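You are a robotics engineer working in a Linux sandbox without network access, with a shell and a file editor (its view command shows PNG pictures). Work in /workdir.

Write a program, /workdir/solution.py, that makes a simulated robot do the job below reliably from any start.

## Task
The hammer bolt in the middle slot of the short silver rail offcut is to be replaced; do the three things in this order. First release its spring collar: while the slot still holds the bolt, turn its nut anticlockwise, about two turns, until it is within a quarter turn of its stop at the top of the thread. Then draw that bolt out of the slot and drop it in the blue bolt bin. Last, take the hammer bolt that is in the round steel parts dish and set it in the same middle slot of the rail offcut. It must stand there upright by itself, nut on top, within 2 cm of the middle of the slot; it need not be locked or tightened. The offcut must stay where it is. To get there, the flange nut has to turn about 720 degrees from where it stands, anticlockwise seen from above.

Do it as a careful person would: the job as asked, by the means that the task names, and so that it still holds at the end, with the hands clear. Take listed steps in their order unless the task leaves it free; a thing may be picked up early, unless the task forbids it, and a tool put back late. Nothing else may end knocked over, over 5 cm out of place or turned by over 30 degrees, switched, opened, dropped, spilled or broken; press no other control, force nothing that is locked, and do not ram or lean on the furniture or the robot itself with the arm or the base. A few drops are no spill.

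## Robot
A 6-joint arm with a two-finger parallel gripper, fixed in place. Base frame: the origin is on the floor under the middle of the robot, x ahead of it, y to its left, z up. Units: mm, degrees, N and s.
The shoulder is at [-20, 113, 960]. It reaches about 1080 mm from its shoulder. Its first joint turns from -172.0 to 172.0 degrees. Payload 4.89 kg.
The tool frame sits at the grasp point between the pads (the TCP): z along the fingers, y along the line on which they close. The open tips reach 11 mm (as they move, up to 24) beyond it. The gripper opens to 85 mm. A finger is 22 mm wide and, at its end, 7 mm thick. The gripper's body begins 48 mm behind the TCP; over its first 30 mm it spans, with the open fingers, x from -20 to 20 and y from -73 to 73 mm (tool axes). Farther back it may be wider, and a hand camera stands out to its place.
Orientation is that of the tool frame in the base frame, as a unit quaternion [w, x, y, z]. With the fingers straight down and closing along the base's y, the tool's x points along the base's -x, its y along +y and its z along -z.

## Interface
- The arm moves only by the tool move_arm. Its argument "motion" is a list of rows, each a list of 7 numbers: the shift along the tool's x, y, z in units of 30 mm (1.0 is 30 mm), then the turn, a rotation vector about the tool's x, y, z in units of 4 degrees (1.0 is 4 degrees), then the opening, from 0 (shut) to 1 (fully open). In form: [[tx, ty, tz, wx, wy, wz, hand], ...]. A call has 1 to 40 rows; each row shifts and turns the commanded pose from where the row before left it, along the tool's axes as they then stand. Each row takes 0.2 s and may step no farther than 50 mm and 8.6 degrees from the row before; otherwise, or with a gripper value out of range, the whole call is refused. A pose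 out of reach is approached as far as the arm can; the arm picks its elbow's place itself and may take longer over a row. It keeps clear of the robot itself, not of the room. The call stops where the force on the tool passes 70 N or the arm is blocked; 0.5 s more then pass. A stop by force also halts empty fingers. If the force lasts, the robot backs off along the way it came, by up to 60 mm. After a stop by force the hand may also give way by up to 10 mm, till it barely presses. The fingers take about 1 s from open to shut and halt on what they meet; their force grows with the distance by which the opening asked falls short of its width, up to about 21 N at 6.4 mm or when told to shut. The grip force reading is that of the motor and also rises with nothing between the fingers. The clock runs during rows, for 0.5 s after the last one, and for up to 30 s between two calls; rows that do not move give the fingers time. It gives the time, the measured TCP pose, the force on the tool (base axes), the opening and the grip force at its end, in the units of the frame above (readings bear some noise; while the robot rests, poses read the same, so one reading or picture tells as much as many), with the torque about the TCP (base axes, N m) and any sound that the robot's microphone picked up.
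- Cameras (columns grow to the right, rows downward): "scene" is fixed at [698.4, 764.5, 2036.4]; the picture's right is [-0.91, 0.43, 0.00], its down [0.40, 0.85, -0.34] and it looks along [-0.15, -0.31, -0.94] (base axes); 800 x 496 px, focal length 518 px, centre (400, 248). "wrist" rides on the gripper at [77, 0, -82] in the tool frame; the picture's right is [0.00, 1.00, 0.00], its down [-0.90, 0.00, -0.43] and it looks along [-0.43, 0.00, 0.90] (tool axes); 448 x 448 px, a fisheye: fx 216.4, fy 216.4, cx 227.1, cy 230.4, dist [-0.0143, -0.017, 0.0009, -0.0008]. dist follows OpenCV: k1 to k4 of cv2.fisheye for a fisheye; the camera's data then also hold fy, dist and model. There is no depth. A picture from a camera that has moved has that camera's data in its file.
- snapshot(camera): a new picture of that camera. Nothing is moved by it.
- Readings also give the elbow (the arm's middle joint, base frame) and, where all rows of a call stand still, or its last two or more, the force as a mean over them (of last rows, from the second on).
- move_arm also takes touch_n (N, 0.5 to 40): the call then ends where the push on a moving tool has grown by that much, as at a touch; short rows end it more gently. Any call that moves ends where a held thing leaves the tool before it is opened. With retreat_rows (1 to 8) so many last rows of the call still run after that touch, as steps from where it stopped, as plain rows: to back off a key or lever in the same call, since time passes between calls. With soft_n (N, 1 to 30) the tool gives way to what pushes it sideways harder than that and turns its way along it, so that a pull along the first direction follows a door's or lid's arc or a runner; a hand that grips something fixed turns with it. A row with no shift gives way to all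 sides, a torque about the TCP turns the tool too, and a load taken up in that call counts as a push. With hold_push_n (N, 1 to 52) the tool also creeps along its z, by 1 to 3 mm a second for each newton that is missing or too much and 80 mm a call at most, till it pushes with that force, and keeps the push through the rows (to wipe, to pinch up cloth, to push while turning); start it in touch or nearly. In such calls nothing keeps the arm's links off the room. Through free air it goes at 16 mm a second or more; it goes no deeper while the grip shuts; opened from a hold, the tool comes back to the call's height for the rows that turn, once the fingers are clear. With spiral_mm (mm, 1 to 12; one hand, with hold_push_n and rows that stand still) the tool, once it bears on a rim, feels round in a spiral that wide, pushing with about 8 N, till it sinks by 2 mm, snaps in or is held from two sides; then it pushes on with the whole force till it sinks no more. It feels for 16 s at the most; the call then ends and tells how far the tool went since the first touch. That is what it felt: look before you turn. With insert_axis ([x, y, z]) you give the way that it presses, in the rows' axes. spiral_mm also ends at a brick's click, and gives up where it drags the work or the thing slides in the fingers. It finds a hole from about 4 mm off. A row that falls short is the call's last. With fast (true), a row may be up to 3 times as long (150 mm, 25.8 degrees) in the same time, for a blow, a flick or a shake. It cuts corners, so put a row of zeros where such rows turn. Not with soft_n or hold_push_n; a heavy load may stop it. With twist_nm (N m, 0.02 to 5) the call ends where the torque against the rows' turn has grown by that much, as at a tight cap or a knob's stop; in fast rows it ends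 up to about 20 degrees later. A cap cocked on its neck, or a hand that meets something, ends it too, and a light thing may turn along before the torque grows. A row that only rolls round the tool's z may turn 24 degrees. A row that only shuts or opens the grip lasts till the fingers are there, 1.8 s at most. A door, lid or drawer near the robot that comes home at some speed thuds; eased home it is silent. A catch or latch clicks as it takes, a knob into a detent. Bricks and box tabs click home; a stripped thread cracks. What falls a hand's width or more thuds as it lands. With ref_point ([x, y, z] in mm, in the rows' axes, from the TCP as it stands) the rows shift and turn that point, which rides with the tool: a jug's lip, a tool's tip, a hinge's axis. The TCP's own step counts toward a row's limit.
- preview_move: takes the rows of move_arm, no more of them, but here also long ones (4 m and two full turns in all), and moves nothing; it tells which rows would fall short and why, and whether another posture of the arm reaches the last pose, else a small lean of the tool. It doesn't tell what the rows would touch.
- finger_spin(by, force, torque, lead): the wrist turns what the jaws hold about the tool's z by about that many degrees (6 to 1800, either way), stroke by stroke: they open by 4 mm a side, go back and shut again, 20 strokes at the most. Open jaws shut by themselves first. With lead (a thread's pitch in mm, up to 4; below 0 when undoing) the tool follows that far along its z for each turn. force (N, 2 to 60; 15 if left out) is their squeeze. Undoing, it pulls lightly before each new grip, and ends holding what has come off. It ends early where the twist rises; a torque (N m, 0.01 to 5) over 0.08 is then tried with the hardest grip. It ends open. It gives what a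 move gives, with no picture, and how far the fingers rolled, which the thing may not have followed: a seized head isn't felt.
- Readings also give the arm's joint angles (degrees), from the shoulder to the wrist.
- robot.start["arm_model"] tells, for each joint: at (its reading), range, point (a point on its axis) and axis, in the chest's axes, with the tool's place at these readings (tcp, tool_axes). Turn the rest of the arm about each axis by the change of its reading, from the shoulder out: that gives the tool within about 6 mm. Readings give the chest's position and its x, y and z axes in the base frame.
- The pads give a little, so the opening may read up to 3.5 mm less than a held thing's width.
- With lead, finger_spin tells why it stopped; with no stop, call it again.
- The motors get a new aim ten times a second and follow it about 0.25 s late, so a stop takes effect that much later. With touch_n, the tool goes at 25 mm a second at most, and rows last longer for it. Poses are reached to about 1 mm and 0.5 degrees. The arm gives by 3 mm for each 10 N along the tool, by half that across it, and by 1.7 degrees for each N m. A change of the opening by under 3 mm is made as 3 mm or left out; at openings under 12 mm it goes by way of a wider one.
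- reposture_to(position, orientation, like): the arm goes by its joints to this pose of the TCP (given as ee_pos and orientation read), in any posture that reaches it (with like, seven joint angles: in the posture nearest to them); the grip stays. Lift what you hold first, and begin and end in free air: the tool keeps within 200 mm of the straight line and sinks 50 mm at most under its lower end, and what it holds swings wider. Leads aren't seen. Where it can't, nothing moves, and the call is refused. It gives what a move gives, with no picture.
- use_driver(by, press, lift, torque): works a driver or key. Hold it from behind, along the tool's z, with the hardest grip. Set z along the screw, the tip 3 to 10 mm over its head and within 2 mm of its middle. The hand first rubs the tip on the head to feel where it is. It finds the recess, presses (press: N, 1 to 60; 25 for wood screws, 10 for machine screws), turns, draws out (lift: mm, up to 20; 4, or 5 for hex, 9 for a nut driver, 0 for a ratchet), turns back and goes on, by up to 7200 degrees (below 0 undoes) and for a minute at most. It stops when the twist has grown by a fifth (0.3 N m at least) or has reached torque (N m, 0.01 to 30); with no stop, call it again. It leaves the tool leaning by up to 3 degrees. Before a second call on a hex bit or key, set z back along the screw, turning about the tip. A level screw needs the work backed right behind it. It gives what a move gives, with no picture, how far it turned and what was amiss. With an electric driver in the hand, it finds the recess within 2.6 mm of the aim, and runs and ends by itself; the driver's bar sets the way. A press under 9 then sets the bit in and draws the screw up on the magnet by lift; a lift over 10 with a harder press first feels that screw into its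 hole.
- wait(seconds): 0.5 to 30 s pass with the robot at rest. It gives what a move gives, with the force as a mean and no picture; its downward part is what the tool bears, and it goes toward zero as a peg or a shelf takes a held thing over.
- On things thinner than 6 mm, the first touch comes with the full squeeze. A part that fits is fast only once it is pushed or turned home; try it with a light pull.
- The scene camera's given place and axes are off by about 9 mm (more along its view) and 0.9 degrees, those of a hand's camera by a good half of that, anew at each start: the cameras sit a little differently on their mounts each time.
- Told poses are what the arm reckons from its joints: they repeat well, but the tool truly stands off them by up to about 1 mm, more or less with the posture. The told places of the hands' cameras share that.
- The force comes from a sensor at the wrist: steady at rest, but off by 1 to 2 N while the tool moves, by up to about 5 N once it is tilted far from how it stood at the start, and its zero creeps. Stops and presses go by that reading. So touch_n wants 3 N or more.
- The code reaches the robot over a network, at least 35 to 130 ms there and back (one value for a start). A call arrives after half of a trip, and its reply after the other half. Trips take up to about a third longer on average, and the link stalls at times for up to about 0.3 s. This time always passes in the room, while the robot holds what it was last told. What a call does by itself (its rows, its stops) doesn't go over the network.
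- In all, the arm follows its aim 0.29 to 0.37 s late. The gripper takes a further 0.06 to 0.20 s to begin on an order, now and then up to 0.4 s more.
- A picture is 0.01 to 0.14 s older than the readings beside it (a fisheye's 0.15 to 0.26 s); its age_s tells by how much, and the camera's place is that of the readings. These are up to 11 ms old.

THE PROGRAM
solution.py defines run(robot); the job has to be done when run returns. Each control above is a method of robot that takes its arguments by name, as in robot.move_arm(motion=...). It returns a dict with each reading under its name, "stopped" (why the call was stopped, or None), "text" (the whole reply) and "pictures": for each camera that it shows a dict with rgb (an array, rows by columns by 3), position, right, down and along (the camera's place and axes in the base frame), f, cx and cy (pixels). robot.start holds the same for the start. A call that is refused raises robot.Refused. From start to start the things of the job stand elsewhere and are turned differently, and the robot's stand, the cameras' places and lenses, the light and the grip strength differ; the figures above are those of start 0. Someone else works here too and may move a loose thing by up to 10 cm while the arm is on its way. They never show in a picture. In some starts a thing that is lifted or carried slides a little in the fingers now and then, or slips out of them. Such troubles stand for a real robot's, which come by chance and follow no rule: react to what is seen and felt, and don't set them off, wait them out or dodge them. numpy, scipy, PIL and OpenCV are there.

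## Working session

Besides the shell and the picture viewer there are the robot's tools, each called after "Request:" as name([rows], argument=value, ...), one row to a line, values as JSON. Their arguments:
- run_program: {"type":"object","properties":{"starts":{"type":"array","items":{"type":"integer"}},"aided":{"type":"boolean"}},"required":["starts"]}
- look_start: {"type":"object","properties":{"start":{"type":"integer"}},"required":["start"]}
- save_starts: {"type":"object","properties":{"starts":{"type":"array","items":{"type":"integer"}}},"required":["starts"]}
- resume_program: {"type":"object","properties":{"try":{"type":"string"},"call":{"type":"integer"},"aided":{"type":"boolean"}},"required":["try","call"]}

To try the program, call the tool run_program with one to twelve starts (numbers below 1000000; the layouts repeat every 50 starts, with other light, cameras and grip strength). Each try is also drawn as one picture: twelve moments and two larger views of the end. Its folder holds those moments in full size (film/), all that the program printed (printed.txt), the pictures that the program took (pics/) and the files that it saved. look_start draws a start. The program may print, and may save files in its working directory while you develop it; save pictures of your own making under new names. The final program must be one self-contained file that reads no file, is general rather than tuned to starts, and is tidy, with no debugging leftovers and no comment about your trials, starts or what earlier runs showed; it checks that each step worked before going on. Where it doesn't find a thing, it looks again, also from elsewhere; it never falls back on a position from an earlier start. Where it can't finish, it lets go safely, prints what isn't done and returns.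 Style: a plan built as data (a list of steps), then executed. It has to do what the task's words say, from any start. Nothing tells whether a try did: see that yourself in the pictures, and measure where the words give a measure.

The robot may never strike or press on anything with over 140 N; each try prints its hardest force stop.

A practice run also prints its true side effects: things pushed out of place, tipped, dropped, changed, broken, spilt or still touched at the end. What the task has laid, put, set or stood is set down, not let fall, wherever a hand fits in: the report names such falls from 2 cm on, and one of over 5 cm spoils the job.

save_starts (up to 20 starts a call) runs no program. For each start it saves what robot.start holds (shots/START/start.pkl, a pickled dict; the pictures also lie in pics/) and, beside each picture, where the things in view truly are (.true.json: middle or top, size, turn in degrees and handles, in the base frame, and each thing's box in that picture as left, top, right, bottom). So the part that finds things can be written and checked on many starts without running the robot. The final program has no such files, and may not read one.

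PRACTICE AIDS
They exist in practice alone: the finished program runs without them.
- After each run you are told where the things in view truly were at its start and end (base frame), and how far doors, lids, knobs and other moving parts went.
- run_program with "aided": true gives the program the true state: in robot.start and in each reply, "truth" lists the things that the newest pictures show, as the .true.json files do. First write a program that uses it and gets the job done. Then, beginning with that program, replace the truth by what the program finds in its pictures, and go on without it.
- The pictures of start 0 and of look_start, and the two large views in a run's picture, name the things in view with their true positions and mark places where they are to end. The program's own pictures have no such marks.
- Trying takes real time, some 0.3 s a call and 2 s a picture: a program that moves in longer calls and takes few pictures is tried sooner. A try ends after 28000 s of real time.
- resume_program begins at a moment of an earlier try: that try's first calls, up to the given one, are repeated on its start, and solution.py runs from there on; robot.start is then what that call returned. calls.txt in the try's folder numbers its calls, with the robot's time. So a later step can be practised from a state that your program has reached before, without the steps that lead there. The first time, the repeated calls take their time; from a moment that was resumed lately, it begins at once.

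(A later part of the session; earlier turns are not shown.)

```bash
cd /workdir && ls && cat build.sh && ./build.sh && wc -l solution.py && cat solution.py | sed -n 1,420p
```

```text
a.txt
aided1.py
b.txt
base.py
build.sh
dev.py
drop.py
e1.py
e2.py
e3.py
e4.py
e5.py
e6.py
ed.py
exp1.py
exp2.py
fallback_v2.py
fallback_v4.py
geo.py
lib.py
m1.txt
m2.txt
mont.py
mounts007.pkl
pecks.pkl
pics
probe_near.py
reach.py
runs
shots
shove.py
solution.py
src
src_v1
src_v2
src_v3
src_v4
start0
t1.py
t10.py
t11.py
t12.py
t13.py
t14.py
t15.py
t16.py
t17.py
t18.py
t19.py
t2.py
t20.py
t21.py
t22.py
t23.py
t24.py
t25.py
t26.py
t27.py
t28.py
t29.py
t3.py
t30.py
t31.py
t32.py
t33.py
t34.py
t35.py
t36.py
t37.py
t38.py
t39.py
t4.py
t40.py
t41.py
t42.py
t5.py
t6.py
t7.py
t8.py
t9.py
t_bin63.py
t_binstat.py
t_check.py
t_dishstat.py
t_m134.py
t_mount.py
t_p1.py
t_p2.py
t_p3.py
t_p4.py
t_peck.py
t_rng.py
trace.py
tw.pkl
v
#!/bin/sh
cd /workdir && cat src/[a-y]_*.py "$@" > solution.py && python -c "import ast;ast.parse(open('solution.py').read())"
1391 solution.py
"""Replace the hammer bolt in the middle slot of the rail offcut.

Lengths are in mm and angles in degrees, in the robot's base frame unless a name says otherwise.
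"""
import copy
import itertools
from contextlib import suppress
from functools import cached_property
from typing import Callable, NamedTuple

import cv2
import numpy as np
from scipy import ndimage
from scipy.spatial import ConvexHull
from scipy.spatial.transform import Rotation

UP = np.array([0.0, 0.0, 1.0])

# The hand.
FINGERTIP = 24.1            # how far the shut fingers reach past the TCP
FINGER_HALF_WIDTH = 11.0
WRIST_EYE = np.array([77.0, 0.0, -82.0])
WORK_OPENING = 46.0
MOST_ROLL = 140.0           # either way from the middle of the last joint's range
VIEWING_LEAN = 20           # lets the wrist camera see a held bolt's head past its washer
VIEWING_ROLLS = (0, 120, -120)
LOST_HOLD = "left the tool"

# The bolt, from its foot up.
FLANGE_HEIGHT = 35.0        # with the nut at its stop
STUD_TOP = 51.7
FREE_SHANK = 16.3           # how far under the flange the fingertips stay clear of the washer
HALF_TILT = 45.0            # it can rest on its head's edge and its washer's rim
LYING_TILT = 103.0          # or on the rims of its washer and its flange
RESTING_HEIGHTS = {0.0: FLANGE_HEIGHT, HALF_TILT: 28.6, LYING_TILT: 12.8}   # of the flange's middle
SEAT_DEPTH = 11.0           # how far the foot lies under the rail's top when the washer rests on it
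FLANGE_WIDTH = 25.5
FLATS_WIDTH = 18.0
PITCH = 1.75
NUT_TRAVEL = 720.0          # to the stop, roughly

# The bench.
USUAL_BENCH_HEIGHT = 850.0  # only a first guess: the height is felt
TRAVEL_HEIGHT = 205.0       # over the bench
NEAREST, REACH = 300.0, 1120.0      # from the robot's column
HOVER_RADIUS = 880.0

# Shifts across the slot and twists with which a bolt that catches is lifted again.
SHAKES = [(0, 0), (0, -3), (0.8, -3), (-0.8, -3), (0, -7), (1.5, 0), (-1.5, 0), (0, 4)]
# Shifts across the slot and twists with which the head is offered to it, the likeliest first.
PECKS = sorted(itertools.product((0, 0.9, -0.9, 1.8, -1.8, 2.7, -2.7), (0, 3, -3, 6, -6)),
               key=lambda peck: np.hypot(peck[0] / 0.7, peck[1] / 1.3))

# Pictures.
FAINT_EDGE = 0.05           # change of log brightness per pixel
UNSEEN_SUPPORT = 0.4
GOOD_MATCH, SURE_MATCH = 0.48, 0.7
BOLT_MATCH = 0.28


class Trouble(Exception):
    """A step can't be finished."""


class OutOfReach(Trouble):
    """The arm doesn't get to a pose."""


def choose(choices, lack):
    """The first of the choices; it is trouble if there is none."""
    for choice in choices:
        return choice
    raise Trouble(lack)


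# ---------------------------------------------------------------- geometry

def wrap(angle, period=360.0):
    return (angle + period / 2) % period - period / 2


def heading(angle):
    return np.array([np.cos(np.radians(angle)), np.sin(np.radians(angle)), 0.0])


def bearing(vector):
    return float(np.degrees(np.arctan2(vector[1], vector[0])))


def turn(rotvec):
    return Rotation.from_rotvec(rotvec, degrees=True).as_matrix()


def rotvec_of(matrix):
    return Rotation.from_matrix(matrix).as_rotvec(degrees=True)


def at_height(point, z):
    return np.array([point[0], point[1], z], float)


def plan_view(centre, radius, cell):
    """A level square of points round a centre, laid out like the pixels of a picture."""
    ticks = np.arange(-int(radius / cell), int(radius / cell) + 1) * cell
    return centre + np.stack(np.broadcast_arrays(ticks, ticks[:, None], 0.0), -1)


def fingers_down(azimuth, lean=0.0):
    """Tool axes with the camera behind the azimuth and the fingers leaning towards it."""
    return turn(UP * azimuth) @ np.diag([-1.0, 1.0, -1.0]) @ turn([0, -lean, 0])


def swing_to(direction):
    """The shortest turn that takes the vertical to this direction, as a rotation vector."""
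    axis = np.cross(UP, direction)
    size = np.linalg.norm(axis)
    return axis / max(size, 1e-9) * np.degrees(np.arctan2(size, direction[2]))


def split(axes):
    """Tool axes as an azimuth and a swing away from straight down."""
    swing = swing_to(-axes[:, 2])
    return bearing(-(turn(-swing) @ axes)[:, 0]), swing


def lowest_fingertip(place, axes):
    return place[2] + FINGERTIP * axes[2, 2] - FINGER_HALF_WIDTH * abs(axes[2, 0])


def grip_pose(point, azimuth, lean, depth):
    """The tool's pose with the point on its axis, this far past the TCP."""
    axes = fingers_down(azimuth, lean)
    return point - depth * axes[:, 2], axes


def flange_grip(flange, azimuth, lean, under=FREE_SHANK):
    """The tool's pose with a flange on its axis and the lowest fingertip this far under it."""
    axes = fingers_down(azimuth, lean)
    return grip_pose(flange, azimuth, lean, (under + lowest_fingertip(np.zeros(3), axes)) / axes[2, 2])


def hand_points(opening):
    """Corners of the fingers, knuckles, palm, camera and wrist, in the tool's axes."""
    half = opening / 2
    sections = [(-11, 11, half + 7, FINGERTIP), (-11, 11, half + 12, 5), (-12, 12, half + 18, -14),
                (-16, 16, half + 32, -28), (-20, 20, 58 + 0.35 * half, -48), (-38, 38, 58 + 0.35 * half, -78),
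                (62, 95, 15, -74), (-70, 100, 22, -105), (-50, 50, 50, -150), (-70, 70, 70, -210)]
    return np.array([(x, y, z) for back, front, side, z in sections
                     for x in np.linspace(back, front, 3) for y in np.linspace(-side, side, 5)])


# ---------------------------------------------------------------- the arm

class Arm:
    """Moves the tool to poses in the base frame and keeps track of the commanded pose."""

    FULL_OPENING = 85.0
    ELBOW_RESERVE = 9.0
    TURN_STEP = 7.5
    CONTACT_FORCE = 10.0

    def __init__(self, robot):
        self.robot = robot
        self.reading = robot.start
        self.aim, self.aim_axes = self.place, self.axes
        self.arrived = True
        self.opening = min(self.width, self.FULL_OPENING)
        model = robot.start["arm_model"]
        column, shoulder, _, elbow, wrist, _, flange = np.array(model["point"])
        across, tool_z = np.array(model["axis"][1]), np.array(model["tool_axes"])[:, 2]
        tcp, hinge = np.array(model["tcp"]), np.array(model["axis"][5])
        self.column = column + robot.start["chest position"]
        self.side_offset = (flange - column) @ across
        self.wrist_link = abs((flange - wrist) @ hinge)
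        self.hand_length = (tcp - wrist) @ tool_z
        links = (np.cross(elbow - shoulder, across), np.cross(wrist - elbow, across))
        self.longest_span = sum(map(np.linalg.norm, links)) - self.ELBOW_RESERVE

    @property
    def place(self):
        return np.array(self.reading["ee_pos"], float)

    @property
    def axes(self):
        return Rotation.from_quat(np.roll(self.reading["orientation"], -1)).as_matrix()

    @property
    def width(self):
        return self.reading["gripper_width"]

    @property
    def hand(self):
        return self.place, self.axes, self.width

    def outward(self, place):
        """The azimuth at which the last joint stands in the middle of its range."""
        offset = np.asarray(place, float) - self.column
        return bearing(offset) - np.degrees(np.arcsin(self.side_offset / max(np.hypot(*offset[:2]), 200)))

    def reaches(self, place, axes):
        wrist = place - self.hand_length * axes[:, 2]
        out = heading(self.outward(wrist))
        link = np.cross(axes[:, 2], np.cross(UP, out))
        link *= np.copysign(self.wrist_link, link @ out) / np.linalg.norm(link)
        span = wrist - link - self.column
        return np.hypot(span @ out, span[2]) < self.longest_span

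    def within_reach(self, place, axes):
        """These axes, leaned outward as far as is needed to reach the place."""
        hinge = np.cross(heading(self.outward(place)), UP)
        leaned = [turn(hinge * lean) @ axes for lean in range(0, 60, 2)]
        return next((a for a in leaned if self.reaches(place, a)), leaned[-1])

    def line(self, place, axes, step):
        """Waypoints on a straight line, turning the way round that the last joint allows."""
        (first, swing0), (last, swing1) = split(self.aim_axes), split(axes)
        out0, out1 = self.outward(self.aim), self.outward(place)
        first, last = out0 + wrap(first - out0), out1 + wrap(last - out1)
        angle = abs(last - first) + np.linalg.norm(swing1 - swing0)
        count = int(np.ceil(max(1, np.linalg.norm(place - self.aim) / step, angle / self.TURN_STEP)))
        return [(self.aim + share * (place - self.aim),
                 turn(swing0 + share * (swing1 - swing0)) @ fingers_down(first + share * (last - first)))
                for share in np.arange(1, count + 1) / count]

    def _follow(self, waypoints, **options):
        """Runs through the waypoints. Returns why it was stopped, or None."""
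        poses = [(self.aim, self.aim_axes), *waypoints]
        rows = [[*(a.T @ (q - p) / 30), *(rotvec_of(a.T @ b) / 4), self.opening / self.FULL_OPENING]
                for (p, a), (q, b) in zip(poses, waypoints)]
        for start in range(0, len(rows), 40):
            self.reading = self.robot.move_arm(motion=np.array(rows[start:start + 40]).tolist(), **options)
            if self.reading["stopped"]:
                break
        stopped, (place, axes) = self.reading["stopped"], waypoints[-1]
        askew = np.linalg.norm(rotvec_of(self.axes.T @ axes)) > 1.0
        self.arrived = not stopped and not askew and np.linalg.norm(self.place - place) < 1.8
        self.aim = place if self.arrived else self.place
        self.aim_axes = self.axes if askew or "measured one" in (stopped or "") else axes
        return stopped

    def move(self, place, axes=None, step=35.0, **options):
        """Goes to the pose in a straight line. Returns why it was stopped, or None."""
        place = np.asarray(place, float)
        axes = self.aim_axes if axes is None else axes
        settle = [] if options else [(place, axes)]
        for _ in range(3):
            stopped = self._follow(self.line(place, axes, step) + settle, **options)
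            if stopped or self.arrived:
                return stopped
            if np.linalg.norm(self.reading["ft_force"]) > self.CONTACT_FORCE:
                return "it is held back"
        raise OutOfReach("the arm can't reach a pose")

    def swivel(self, centre, angle, rise=0.0, **options):
        """Turns the hand about the vertical through a centre, anticlockwise seen from above."""
        count = int(np.ceil(abs(angle) / self.TURN_STEP))
        shares = np.arange(1, count + 1) / count
        return self._follow([(centre + turn(UP * angle * s) @ (self.aim - centre) + UP * rise * s,
                              turn(UP * angle * s) @ self.aim_axes) for s in shares], **options)

    def open_to(self, opening):
        """Opens or shuts the fingers on the spot. Returns the width they come to."""
        self.opening = opening
        self.reading = self.robot.move_arm(motion=[[0.0] * 6 + [opening / self.FULL_OPENING]])
        return self.width


# ---------------------------------------------------------------- pictures

class Camera:
    """A picture with the lens that took it, and with the hand's pose if it is the wrist's."""

    def __init__(self, picture, hand=None):
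        self.lens = picture
        self.told_place = np.array(picture["position"], float)
        self.told_axes = np.column_stack([picture[name] for name in ("right", "down", "along")])
        self.hand = hand
        self.rgb = cv2.GaussianBlur(picture["rgb"].astype(np.float32), (0, 0), 0.6)
        self.tones = np.log(self.rgb + 25.0)
        self.warmth = self.tones[..., 0] - self.tones[..., 2]
        self.remount(np.zeros(6))

    def remount(self, mount):
        """Corrects the told pose by a shift and a turn in the camera's own axes."""
        self.place = self.told_place + self.told_axes @ mount[:3]
        self.axes = self.told_axes @ turn(mount[3:])
        return self

    def in_tool_axes(self):
        """The same picture, with the tool's axes taking the place of the base frame."""
        (place, axes, width), moved = self.hand, copy.copy(self)
        moved.place, moved.axes = (self.place - place) @ axes, axes.T @ self.axes
        moved.hand = (np.zeros(3), np.eye(3), width)
        return moved

    def project(self, points):
        x, y, z = np.moveaxis((points - self.place) @ self.axes, -1, 0)
        radius = np.hypot(x, y) + 1e-9
        if self.lens.get("model") == "fisheye":
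            angle = np.minimum(np.arctan2(radius, z), 1.4)
            scale = angle * np.polyval([*self.lens["dist"][::-1], 1.0], angle ** 2) / radius
        else:
            scale = 1.0 / np.maximum(z, 1.0)
        return np.stack([self.lens["cx"] + self.lens["f"] * scale * x,
                         self.lens["cy"] + self.lens.get("fy", self.lens["f"]) * scale * y], -1)

    def shows(self, points):
        """Which points lie inside the picture and are not hidden by the hand."""
        pixels, size = self.project(points), np.array(self.rgb.shape[1::-1])
        shown = ((pixels > 2) & (pixels < size - 3)).all(-1)
        if self.hand is not None:
            place, axes, width = self.hand
            shown &= np.linalg.norm(pixels - size / 2, axis=-1) < size[1] / 2 - 10
            eye, rays = (self.place - place) @ axes, (points - self.place) @ axes
            for face in (FINGER_HALF_WIDTH, -FINGER_HALF_WIDTH):
                share = (face - eye[0]) / np.minimum(rays[..., 0], -1e-6)
                y, z = (eye[k] + share * rays[..., k] for k in (1, 2))
                blocked = (z < FINGERTIP + 3) & (abs(y) > width / 2 - 2) | (z < -35)
                shown &= ~(blocked & (share < 1))
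        return shown

    @cached_property
    def edges(self):
        return edge_field(self.tones, 1.0)

    def agreement(self, points, steps):
        """For rows of edge points, how much the picture's edges run the same way (-1 to 1)."""
        pixels = self.project(points)
        along = (self.project(points + steps) - pixels) @ [1, 1j]
        expected = -along ** 2 / (abs(along) ** 2 + 1e-12)
        return (sample(self.edges, pixels) @ [1, -1j] * expected).real * self.shows(points)


def sample(image, pixels):
    pixels = pixels.astype(np.float32)
    return cv2.remap(image, pixels[..., 0], pixels[..., 1], cv2.INTER_LINEAR, borderMode=cv2.BORDER_REPLICATE)


def edge_field(tones, blur):
    """Each pixel's edge as a vector: twice its gradient's angle, and a length of up to 1."""
    down, right = np.gradient(tones, axis=(0, 1))
    field = ((right + 1j * down) ** 2).sum(-1)
    field /= abs(field) + FAINT_EDGE ** 2
    return cv2.GaussianBlur(np.dstack([field.real, field.imag]).astype(np.float32), (0, 0), blur)


class Outline:
    """Points along a thing's edges (count, corners), each with a short step along its edge."""

    def __init__(self, *curves):
        points, steps, labels = [], [], []
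        for label, (count, curve) in enumerate(curves):
            curve = np.asarray(curve, float)
            run = np.r_[0, np.cumsum(np.linalg.norm(np.diff(curve, axis=0), axis=1))]
            marks = (np.arange(count) + 0.5) * run[-1] / count
            here, ahead = (np.column_stack([np.interp(marks + lead, run, c) for c in curve.T])
                           for lead in (-0.2, 0.2))
            points.append((here + ahead) / 2), steps.append(ahead - here), labels.append([label] * count)
        self.points, self.steps, self.labels = map(np.concatenate, (points, steps, labels))

    def at(self, place, axes):
        return self.points @ axes.T + place, self.steps @ axes.T


def arc(centre, radius, first=0.0, last=360.0):
    return np.array(centre) + radius * np.array([heading(a) for a in np.linspace(first, last, 48)])


def rectangle(centre, length, width):
    corners = [(1, 1), (-1, 1), (-1, -1), (1, -1), (1, 1)]
    return np.array(centre) + np.array([(x * length / 2, y * width / 2, 0) for x, y in corners])


def find_edges(camera, points, steps, reach):
    """Looks across each edge point for the nearest strong edge, up to reach pixels away.

    Returns the pixels found, the directions looked along and how distinct each edge is (0 to 1).
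    """
    pixels = camera.project(points)
    along = camera.project(points + steps) - pixels
    along /= np.linalg.norm(along, axis=1, keepdims=True) + 1e-9
    across = along[:, ::-1] * [1, -1]
    offsets = np.arange(-reach - 1, reach + 1.1, 0.25)
    lines = pixels[:, None] + offsets[:, None] * across[:, None]
    profile = sum(sample(camera.tones, lines + side * along[:, None]) for side in (-1, 0, 1)) / 3
    slope = np.linalg.norm(ndimage.gaussian_filter1d(profile, 2.0, axis=1, order=1), axis=2) * 4
    peaks = (slope[:, 1:-1] >= slope[:, :-2]) & (slope[:, 1:-1] > slope[:, 2:]) & (abs(offsets[1:-1]) <= reach)
    strength = np.where(peaks, slope[:, 1:-1] ** 2 / (slope[:, 1:-1] ** 2 + FAINT_EDGE ** 2), 0.0)
    best = np.argmax(strength * np.exp(-0.5 * (offsets[1:-1] / reach) ** 2), axis=1)
    rows = np.arange(len(points))
    before, peak, after = (slope[rows, best + k] for k in range(3))
    shift = offsets[best + 1] + 0.125 * (after - before) / np.maximum(2 * peak - before - after, 1e-6)
    weight = strength[rows, best] * camera.shows(points)
    return pixels + np.where(weight > 0, shift, 0.0)[:, None] * across, across, weight


def fit_edges(arrange, guess, spread, reaches):
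    """Adjusts a guess until the edges it predicts lie on the edges in the pictures.

    arrange(values) lists (camera, points, steps); spread is how far each value may be off.
    Returns the values and, for each picture, how well each point is borne out (0 to 1, nan if hidden).
    """
    guess = np.asarray(guess, float)
    values = guess

    def misses(values, found):
        return [((camera.project(points) - pixels) * across).sum(1)
                for (camera, points, _), (pixels, across, _) in zip(arrange(values), found)]

    for reach in reaches:
        found = [find_edges(*part, reach) for part in arrange(values)]
        distinct = np.concatenate([weight for _, _, weight in found])
        for _ in range(4):
            miss = np.concatenate(misses(values, found))
            slopes = np.column_stack([np.concatenate(misses(values + 0.01 * step, found)) - miss
                                      for step in np.diag(spread)]) / 0.01
            weight = 0.3 * distinct / (1 + (miss / (0.35 * reach)) ** 2)
            normal = slopes.T @ (weight[:, None] * slopes) + np.eye(len(values))
            pull = slopes.T @ (weight * miss) + (values - guess) / spread
            values = values - np.linalg.solve(normal, pull) * spread
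```

```bash
cd /workdir && sed -n 420,880p solution.py
```

```text
            values = values - np.linalg.solve(normal, pull) * spread
    support = [np.where(camera.shows(points), weight * np.exp(-0.5 * miss ** 2), np.nan)
               for (camera, points, _), (_, _, weight), miss in zip(arrange(values), found, misses(values, found))]
    return values, support


# ---------------------------------------------------------------- the things on the bench

class Kind(NamedTuple):
    """A thing's shape and look. Its own origin is the middle of its top."""
    name: str
    size: tuple             # length, width, height
    rounding: float         # radius of its corners seen from above
    floor: float            # height over the bench of the face that a bolt would rest on
    outline: Outline
    warmth: tuple           # range of log(red / blue)
    period: float           # of the yaws to search
    lookalikes: tuple = (0,)

    @property
    def height(self):
        return self.size[2]

    def beside(self, pose, points):
        """How far the points lie outside the thing seen from above (negative: inside)."""
        over = abs((points - pose.place) @ pose.axes)[..., :2] - np.array(self.size[:2]) / 2 + self.rounding
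        return np.linalg.norm(np.maximum(over, 0), axis=-1) + np.minimum(over.max(-1), 0) - self.rounding


class Pose(NamedTuple):
    place: np.ndarray
    yaw: float
    match: float = 0.0      # how well a picture bears it out (0 to 1)

    @property
    def axes(self):
        return turn(UP * self.yaw)


STEEL, BLUE = (-0.35, 0.35), (-9.0, -0.3)
OFFCUT = Kind("rail offcut", (300, 100, 100), 0, 100, Outline(
    *((12, [(x, 0, 0), (x, y, 0)]) for x in (-150, 150) for y in (-46, 46)),
    *((24, [(-148, y, 0), (148, y, 0)]) for y in (-48.3, 48.3)),
    *((40, rectangle((x, 0, 0), 44.5, 14)) for x in (-100, 100)),
    (24, arc((-50, 0, 0), 8.25)), (24, arc((50, 0, 0), 6.3))), STEEL, 180, (0, 180))
BIN = Kind("bolt bin", (235, 150, 125), 0, 4, Outline(
    (40, [(116, -72, 0), (116, 72, 0)]), *((50, [(-115, y, 0), (115, y, 0)]) for y in (-74, 74))), BLUE, 360)
DISH = Kind("parts dish", (150, 150, 42), 75, 14, Outline(
    *((30, arc((0, 0, 0), 74.5, a, a + 90)) for a in range(0, 360, 90))), STEEL, 1)
KINDS = (OFFCUT, BIN, DISH)


def propose(camera, kind, centre, radius, cell=3.0, count=4):
    """The likeliest poses of a thing round a centre, by its edges and colour in a plan view."""
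    half = int(np.linalg.norm(kind.outline.points, axis=1).max() / cell) + 2
    ground = plan_view(centre, radius + half * cell, cell)
    pixels, shown = camera.project(ground), camera.shows(ground)
    warmth = sample(camera.warmth, pixels)
    coloured = (shown & (warmth > kind.warmth[0]) & (warmth < kind.warmth[1])).astype(np.float32)
    likely = cv2.blur(coloured, (half, half))[half:-half, half:-half] > 0.3
    if not likely.any():
        return []
    window = tuple(slice(span.min(), span.max() + 2 * half + 1) for span in np.nonzero(likely))
    ground, pixels, shown, coloured = (layer[window] for layer in (ground, pixels, shown, coloured))
    edges = edge_field(sample(camera.tones, pixels), 0.8) * shown[..., None]
    best, best_yaw = 0.0, 0.0
    for yaw in np.arange(0, kind.period, 4.0):
        points, steps = kind.outline.at(0, turn(UP * yaw))
        cells = np.rint(points[:, :2] / cell).astype(np.int32) + half
        pattern = np.zeros((2 * half + 1,) * 2, complex)
        np.add.at(pattern, (cells[:, 1], cells[:, 0]), -np.exp(2j * np.arctan2(steps[:, 1], steps[:, 0])))
        pattern = (np.dstack([pattern.real, pattern.imag]) / len(cells)).astype(np.float32)
        area = cv2.fillConvexPoly(np.zeros(pattern.shape[:2], np.float32), cv2.convexHull(cells), 1.0)
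        score = (cv2.matchTemplate(edges, pattern, cv2.TM_CCORR)
                 * cv2.matchTemplate(coloured, area / area.sum(), cv2.TM_CCORR))
        best, best_yaw = np.maximum(best, score), np.where(score > best, yaw, best_yaw)
    peaks = np.argwhere((best == ndimage.maximum_filter(best, int(40 / cell))) & (best > 0.1))
    peaks = sorted(map(tuple, peaks), key=lambda peak: -best[peak])[:count]
    return [Pose(ground[row + half, col + half], best_yaw[row, col]) for row, col in peaks]


def refine(camera, kind, pose, height_spread):
    """The pose near this one at which the thing's outline fits the picture best."""
    def posed(values):
        return Pose(pose.place + values[:3], pose.yaw + values[3])

    def arrange(values):
        fitted = posed(values)
        return [(camera, *kind.outline.at(fitted.place, fitted.axes))]

    values, (support,) = fit_edges(arrange, np.zeros(4), [10, 10, height_spread, 4], (9, 6, 4, 3, 2, 2))
    fitted, labels = posed(values), kind.outline.labels
    edges = np.bincount(labels, np.nan_to_num(support, nan=UNSEEN_SUPPORT)) / np.bincount(labels)
    inside = fitted.place + np.outer([0.3, 0.6, 0.85], kind.outline.points @ fitted.axes.T).reshape(-1, 3)
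    warmth = sample(camera.warmth, camera.project(inside[None]))[0][camera.shows(inside)]
    coloured = np.sum((warmth > kind.warmth[0]) & (warmth < kind.warmth[1])) / max(len(warmth), 1)
    return fitted._replace(match=np.exp(np.log(edges + 0.01).mean()) * min(coloured / 0.8, 1.0))


def sightings(camera, kind, centre, radius, height_spread):
    """The poses at which a picture may show the thing."""
    found = []
    for pose in propose(camera, kind, centre, radius):
        ray = (pose.place - camera.place) / (pose.place - camera.place)[2]
        for rise in (-height_spread, 0, height_spread):
            found += [refine(camera, kind, Pose(pose.place + rise * ray, pose.yaw + turned), height_spread)
                      for turned in kind.lookalikes]
    return found


def calibrate(views, top):
    """Finds the wrist camera's mount and the offcut's pose from (camera, pose) pairs all round it."""
    system = np.vstack([np.column_stack([np.eye(3)[:, :2], -camera.told_axes]) for camera, _ in views])
    seen = np.concatenate([pose.place - UP * top for _, pose in views])
    x, y, *shift = np.linalg.lstsq(system, seen, rcond=None)[0]

    def arrange(values):
        edges = OFFCUT.outline.at(np.r_[values[6:8], top], turn(UP * values[8]))
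        return [(camera.remount(values[:6]), *edges) for camera, _ in views]

    fits = [fit_edges(arrange, [*shift, 0, 0, 0, x, y, views[0][1].yaw + turned],
                      [4, 4, 6, 1, 1, 1, 3, 3, 2], (6, 4, 3, 2, 2)) for turned in OFFCUT.lookalikes]
    values, support = max(fits, key=lambda fit: np.nanmean(fit[1]))
    return values[:6], Pose(np.r_[values[6:8], top], values[8], min(map(np.nanmean, support)))


# ---------------------------------------------------------------- the hammer bolt

def rings(*profile):
    return np.vstack([arc((0, 0, z), radius)[1:] for radius, z in profile])


def hammer_head(length, width, corner, height):
    """A block with two opposite corners rounded off."""
    end = np.vstack([arc((length / 2 - corner, corner - width / 2, 0), corner, -90, 0), [length / 2, width / 2, 0]])
    return np.vstack([sign * end + UP * z for sign in (1, -1) for z in (0, height)])


# Head, washer, spring, flange, hexagon and stud, each with the spacing of its contour's points (None: it only hides).
BOLT_PARTS = [(hammer_head(32.6, 11, 5.4, 8) @ turn(UP * 0.9), 0.7), (rings((17.6, 12), (17.6, 14.5)), 1.5),
              (rings((16, 15), (12.3, 33)), None), (rings((12.6, 34.5), (12.6, 36)), 1.5),
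              (rings((9.3, 38), (9.3, 45.5)), 3.0), (rings((5.7, 46), (5.7, 51.5)), 3.0)]


def bolt_contour(eye):
    """The edges of a bolt seen from a point in its own axes: points, each with a step along its edge."""
    sight = turn(swing_to((UP * 26 - eye) / np.linalg.norm(UP * 26 - eye)))

    def flat(points):
        rays = (points - eye) @ sight
        return rays[:, :2] / rays[:, 2:] * np.linalg.norm(eye)

    edges, in_front = [], []
    for corners, spacing in sorted(BOLT_PARTS, key=lambda part: abs(part[0][:, 2].mean() - eye[2])):
        hull = ConvexHull(flat(corners))
        if spacing:
            contour = Outline((int(hull.area / spacing), corners[np.r_[hull.vertices, hull.vertices[0]]]))
            clear = np.ones(len(contour.points), bool)
            for sides in in_front:
                clear &= (flat(contour.points) @ sides[:, :2].T + sides[:, 2]).max(1) > 0.7
            edges.append((contour.points[clear], contour.steps[clear]))
        in_front.append(hull.equations)
    return [np.concatenate(column) for column in zip(*edges)]


class Bolt(NamedTuple):
    """A bolt's pose: the middle of its nut's flange, and axes with x along the head and z up the stud."""
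    flange: np.ndarray
    axes: np.ndarray

    @property
    def foot(self):
        return self.flange - FLANGE_HEIGHT * self.axes[:, 2]

    @property
    def tilt(self):
        """The nearest of the tilts at which a bolt comes to rest."""
        return min(RESTING_HEIGHTS, key=lambda tilt: abs(np.cos(np.radians(tilt)) - self.axes[2, 2]))

    @property
    def upright(self):
        return self.tilt == 0

    def shifted(self, shift):
        return self._replace(flange=self.flange + shift)

    def in_tool_axes(self, place, axes):
        return Bolt((self.flange - place) @ axes, axes.T @ self.axes)

    def twisted(self, angle):
        return self._replace(axes=self.axes @ turn(UP * angle))

    def contour(self, camera):
        points, steps = bolt_contour((camera.place - self.foot) @ self.axes)
        return points @ self.axes.T + self.foot, steps @ self.axes.T


def resting(ground, yaw=0.0, tilt=0.0):
    """A bolt at rest with its flange over this point: its head along the yaw, or tipped over towards it."""
    bolt = Bolt(ground + UP * RESTING_HEIGHTS[tilt], turn(UP * yaw) @ turn([0, tilt, 0]))
    return bolt.twisted(90) if tilt else bolt


def grid(radius, spacing):
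    ticks = np.arange(-radius, radius + spacing / 2, spacing)
    return np.array([(x, y, 0.0) for x in ticks for y in ticks if np.hypot(x, y) <= radius])


def search_bolt(cameras, bolt, shifts, thinning=1):
    """The best of these shifts of a bolt, as (agreement with the pictures, shifted bolt)."""
    scores = 0.0
    for camera in cameras:
        points, steps = (column[::thinning] for column in bolt.contour(camera))
        scores = scores + camera.agreement(points + shifts[:, None], steps).mean(1) / len(cameras)
    return scores.max(), bolt.shifted(shifts[np.argmax(scores)])


def fit_bolt(cameras, bolt, shift_spread, turn_spread):
    """Fits a bolt's contour; the spreads say how far it may shift and turn in its own axes."""
    contours = [bolt.contour(camera) for camera in cameras]

    def moved(values):
        return Bolt(bolt.flange + bolt.axes @ values[:3], bolt.axes @ turn(values[3:]))

    def arrange(values):
        fitted = moved(values)
        spin = bolt.axes @ fitted.axes.T
        return [(camera, (points - bolt.flange) @ spin + fitted.flange, steps @ spin)
                for camera, (points, steps) in zip(cameras, contours)]

    return moved(fit_edges(arrange, np.zeros(6), np.r_[shift_spread, turn_spread], (2.5, 2, 1.5))[0])


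def groove_evidence(cameras, bolt, twists):
    """How dark a line runs over the stud's top at each of these angles: it marks the head's way."""
    along, across = np.meshgrid(np.linspace(-3, 3, 13), np.linspace(-1.8, 1.8, 13))
    patch = np.stack([along, across, np.full_like(along, STUD_TOP)], -1)
    evidence = np.zeros(len(twists))
    for index, twist in enumerate(twists):
        points = bolt.foot + patch @ bolt.twisted(twist).axes.T
        for camera in cameras:
            tones = sample(camera.tones, camera.project(points)).mean(-1)
            depth = (np.minimum(tones[:-8], tones[8:]) - tones[4:-4]) * camera.shows(points[4:-4])
            evidence[index] += np.tanh(depth / 0.1).mean(1).max() / len(cameras)
    return evidence


def measure_bolt(cameras, guesses, radius):
    """The bolt that the pictures show within the radius of one of the guesses, or None."""
    rough = sorted((search_bolt(cameras, guess, grid(radius, 2.0), 4) for guess in guesses), key=lambda f: -f[0])
    match, bolt = max((search_bolt(cameras, bolt.twisted(twist), grid(3, 1.0), 2)
                       for _, bolt in rough[:6] for twist in range(0, 180, 15)), key=lambda f: f[0])
    if match < BOLT_MATCH:
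        return None
    if not bolt.upright:
        return fit_bolt(cameras, bolt, [1.5] * 3, [3, 3, 5])
    bolt = fit_bolt(cameras, bolt, [1.5] * 3, [0.3, 0.3, 0.01])
    twists = np.arange(0, 180, 3)
    head_evidence = np.array([search_bolt(cameras, bolt.twisted(twist), grid(0, 1))[0] for twist in twists])
    bolt = bolt.twisted(twists[np.argmax(groove_evidence(cameras, bolt, twists) + 8 * head_evidence)])
    return fit_bolt(cameras, bolt, [1.5] * 3, [0.5, 0.5, 3])


def find_held_bolt(cameras, last):
    """How well the pictures show the held bolt, and its pose in the tool's axes after any slide or twist."""
    down, ahead = -last.axes[:, 2], np.cross([0, 1, 0], last.axes[:, 2])
    slides = np.array([x * ahead + z * down for x in np.arange(-3, 3.1, 1.0) for z in np.arange(-3, 18.1, 0.6)])
    centred, choices = last._replace(flange=last.flange * [1, 0, 1]), []
    for twist in range(-90, 90, 3):
        match, bolt = search_bolt(cameras, centred.twisted(twist), slides)
        choices.append((match - 0.0005 * abs(twist), bolt))
    match, bolt = max(choices, key=lambda choice: choice[0])
    for _ in range(2):
        bolt = fit_bolt(cameras, bolt, [0.7, 0.7, 0.7], [0.3, 1, 4])
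    twist = rotvec_of(last.axes.T @ bolt.axes)[2]
    if abs(twist) < 7:      # within what the pictures can tell, so the earlier measurement counts for more
        bolt = bolt.twisted(-0.7 * twist)
    return match, bolt._replace(flange=bolt.flange * [1, 0, 1])     # the pads keep it midway between them


# ---------------------------------------------------------------- looking and moving about the bench

class Workplace:
    """What has been learnt about the bench so far, and the ways to look at it and move over it."""

    def __init__(self, robot):
        self.robot = robot
        self.arm = Arm(robot)
        self.first_hand = self.arm.hand
        self.bench = USUAL_BENCH_HEIGHT
        self.mount = None
        self.seen = {}
        self.lean = 0.0         # at which the hand carries its load upright

    def in_range(self, point, farthest=REACH):
        """Whether a point lies where the arm can work: neither on the robot, nor behind it, nor too far."""
        offset = point - self.arm.column
        return NEAREST < np.hypot(*offset[:2]) < farthest and abs(bearing(offset)) < 110

    def within(self, kind, points):
        """Which of the points lie over a thing of this kind, as far as its place is known."""
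        return kind.name in self.seen and kind.beside(self.seen[kind.name], points) < 0

    def surface(self, points):
        """The height of what a bolt would rest on at these points."""
        return self.bench + sum(kind.floor * self.within(kind, points) for kind in KINDS)

    def room(self, point):
        """How far a point lies from the nearest wall."""
        return min(abs(kind.beside(self.seen[kind.name], point)) for kind in KINDS if kind.name in self.seen)

    def clearance(self, place, axes, opening):
        """How far the hand would stay from the things whose places are known."""
        points, gaps = place + hand_points(opening) @ axes.T, [np.inf]
        for kind in KINDS:
            if kind.name in self.seen:
                pose = self.seen[kind.name]
                beside = kind.beside(pose, points)
                if kind.floor < kind.height and self.within(kind, place + FINGERTIP * axes[:, 2]):
                    beside = -beside - 8
                gaps.append(np.maximum(beside, points[:, 2] - self.bench - kind.height).min())
        return min(gaps)

    def fits(self, place, axes, opening=WORK_OPENING, margin=0.0):
        """Whether the hand can come down into this pose."""
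        return (abs(wrap(split(axes)[0] - self.arm.outward(place))) < MOST_ROLL
                and self.arm.reaches(place, axes) and self.arm.reaches(place + UP * 40, axes)
                and self.clearance(place, axes, opening) > margin)

    def go(self, place, axes=None, step=35.0):
        """A move through free air, in which only losing the bolt is no surprise."""
        stopped = self.feel(place, axes, step)
        if stopped:
            raise Trouble(f"the hand met something ({stopped})")

    def feel(self, place, axes=None, step=2.0, **options):
        """A move that may be stopped. Returns why it was, or None."""
        stopped = self.arm.move(place, axes, step, **options)
        if stopped and LOST_HOLD in stopped:
            raise Trouble("the bolt slipped out of the fingers")
        return stopped

    def travel(self, place, axes=None, roll=0.0):
        """Goes to a pose, or to a place with this roll, crossing over everything on the bench if it is far off."""
        arm, safe = self.arm, self.bench + TRAVEL_HEIGHT
        if axes is None:
            axes = arm.within_reach(place, fingers_down(arm.outward(place) + roll, self.lean))
        on_the_way = arm.line(place, axes, 15.0)[:-1]
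        if (np.linalg.norm((place - arm.aim)[:2]) > 100
                or any(self.clearance(*pose, arm.opening) < 5 for pose in on_the_way)):
            for stop, wanted in ((arm.aim, arm.aim_axes), (place, axes)):
                if stop[2] < safe - 1:
                    self.go(at_height(stop, safe), arm.within_reach(at_height(stop, safe), wanted))
        self.go(place, axes)

    def hover(self, place, roll=0.0):
        """Goes over the place, or as near to it as the arm gets with little lean."""
        offset = (place - self.arm.column) * [1, 1, 0]
        self.travel(place - offset * max(0.0, 1 - HOVER_RADIUS / np.linalg.norm(offset)), roll=roll)

    def camera(self, reply, name, hand):
        if name != "wrist":
            return Camera(reply["pictures"][name])
        camera = Camera(reply["pictures"][name], hand)
        return camera if self.mount is None else camera.remount(self.mount)

    def look(self, name="wrist"):
        return self.camera(self.robot.snapshot(camera=name), name, self.arm.hand)

    def spot(self, camera, kind, centre, radius):
        """The poses at which the picture shows a thing of this kind, the best match first."""
        if camera.hand is None:
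            rises, spread = [0], 9.0
        elif self.mount is None:    # an unknown mount makes near things seem well above or below their height
            rises, spread = [-16, 0, 16], 7.0
        else:
            rises, spread = [0], 1.0
        top, poses = at_height(centre, self.bench + kind.height), []
        found = [pose for rise in rises for pose in sightings(camera, kind, top + UP * rise, radius, spread)]
        for pose in sorted(found, key=lambda pose: -pose.match):
            if (pose.match > GOOD_MATCH and self.in_range(pose.place)
                    and all(np.linalg.norm(pose.place - other.place) > 60 for other in poses)):
                poses.append(pose)
        return poses

    def clues(self, kind):
        """Places worth a close look: where the thing was last, then what other viewpoints suggest."""
        if kind.name in self.seen:
            yield self.seen[kind.name].place
        for direction in (None, 0, 40, 80, 10, -30, -65):
            if direction is not None:
                with suppress(OutOfReach):
                    self.travel(at_height(self.arm.column + 520 * heading(direction), self.bench + 400))
            for camera in (self.look("scene"), self.look()):
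                yield from (pose.place for pose in self.spot(camera, kind, self.arm.column, REACH)[:2])

    def view_from_above(self, kind, clue):
        """The thing's pose near a clue, or None. While in doubt, the hand turns round for further views."""
        poses = []
        for roll in VIEWING_ROLLS:
            with suppress(OutOfReach):
                self.hover(at_height(clue, self.bench + max(kind.height + 160, 230)), roll)
                poses += self.spot(self.look(), kind, clue, 150)
            if any(pose.match > SURE_MATCH for pose in poses):
                break
        return max(poses, key=lambda pose: pose.match, default=None)

    def find(self, kind):
        """Hovers over the thing and measures it from there."""
        for clue in self.clues(kind):
            for _ in range(2):
                pose = self.view_from_above(kind, clue)
                if pose is None:
                    break
                self.seen[kind.name] = pose
                if np.linalg.norm((pose.place - clue)[:2]) < 45:
                    return pose
                clue = pose.place
        raise Trouble(f"the {kind.name} is nowhere to be seen")

    def look_round(self, ground):
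        """Three slanting pictures from just above a bolt that may be here, from sides that aren't blocked."""
        arm, views, cameras = self.arm, [], []
        arm.opening = 70.0
        for side in (0, -60, 60, -100, 100, -140, 140):
            place, axes = grip_pose(ground + UP * 70, arm.outward(ground) + side, 20, FINGERTIP)
            while self.clearance(place, arm.within_reach(place, axes), arm.opening) < 8:
                place = place + UP * 5
            axes = arm.within_reach(place, axes)
            sight = np.linspace(ground + UP * 5 + grid(20, 20), place + axes @ WRIST_EYE, 40)
            blocked = sum(np.sum(self.within(kind, sight) & (sight[..., 2] < self.bench + kind.height))
                          for kind in (OFFCUT, BIN))
            views.append((blocked, abs(side), side, place, axes))
        for *_, place, axes in sorted(sorted(views)[:3], key=lambda view: view[2]):
            self.travel(place, axes)
            cameras.append(self.look())
        return cameras

    def inspect(self, guesses, radius):
        """Looks closely for a bolt that is posed like one of the guesses. Returns it, or None."""
        centre = at_height(guesses[0].flange, self.surface(guesses[0].flange))
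        bolt = measure_bolt(self.look_round(centre), guesses, radius)
        if bolt is not None and np.linalg.norm((bolt.flange - centre)[:2]) > 12:
            return measure_bolt(self.look_round(at_height(bolt.flange, centre[2])), [bolt], 6)
        return bolt

    def changes(self, near):
        """Places round a point that look different now from the starting pose, the likeliest first."""
        self.arm.opening = self.arm.FULL_OPENING
        self.travel(*self.first_hand[:2])
        ground = plan_view(near, 400, 4.0)
        ground[..., 2] = self.surface(ground) + FLANGE_WIDTH / 2
        change = 0.0
        for name in ("scene", "wrist"):
            before, now = self.camera(self.robot.start, name, self.first_hand), self.look(name)
            shown = before.shows(ground) & now.shows(ground)
            if shown.any():
                gap = sample(now.tones, now.project(ground)) - sample(before.tones, before.project(ground))
                gap = abs(gap - np.median(gap[shown], axis=0)).max(-1) * shown
                change = np.maximum(change, cv2.GaussianBlur(cv2.medianBlur(gap, 5), (0, 0), 3))
        peaks = (change == ndimage.maximum_filter(change, 15)) & (change > 0.1)
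```

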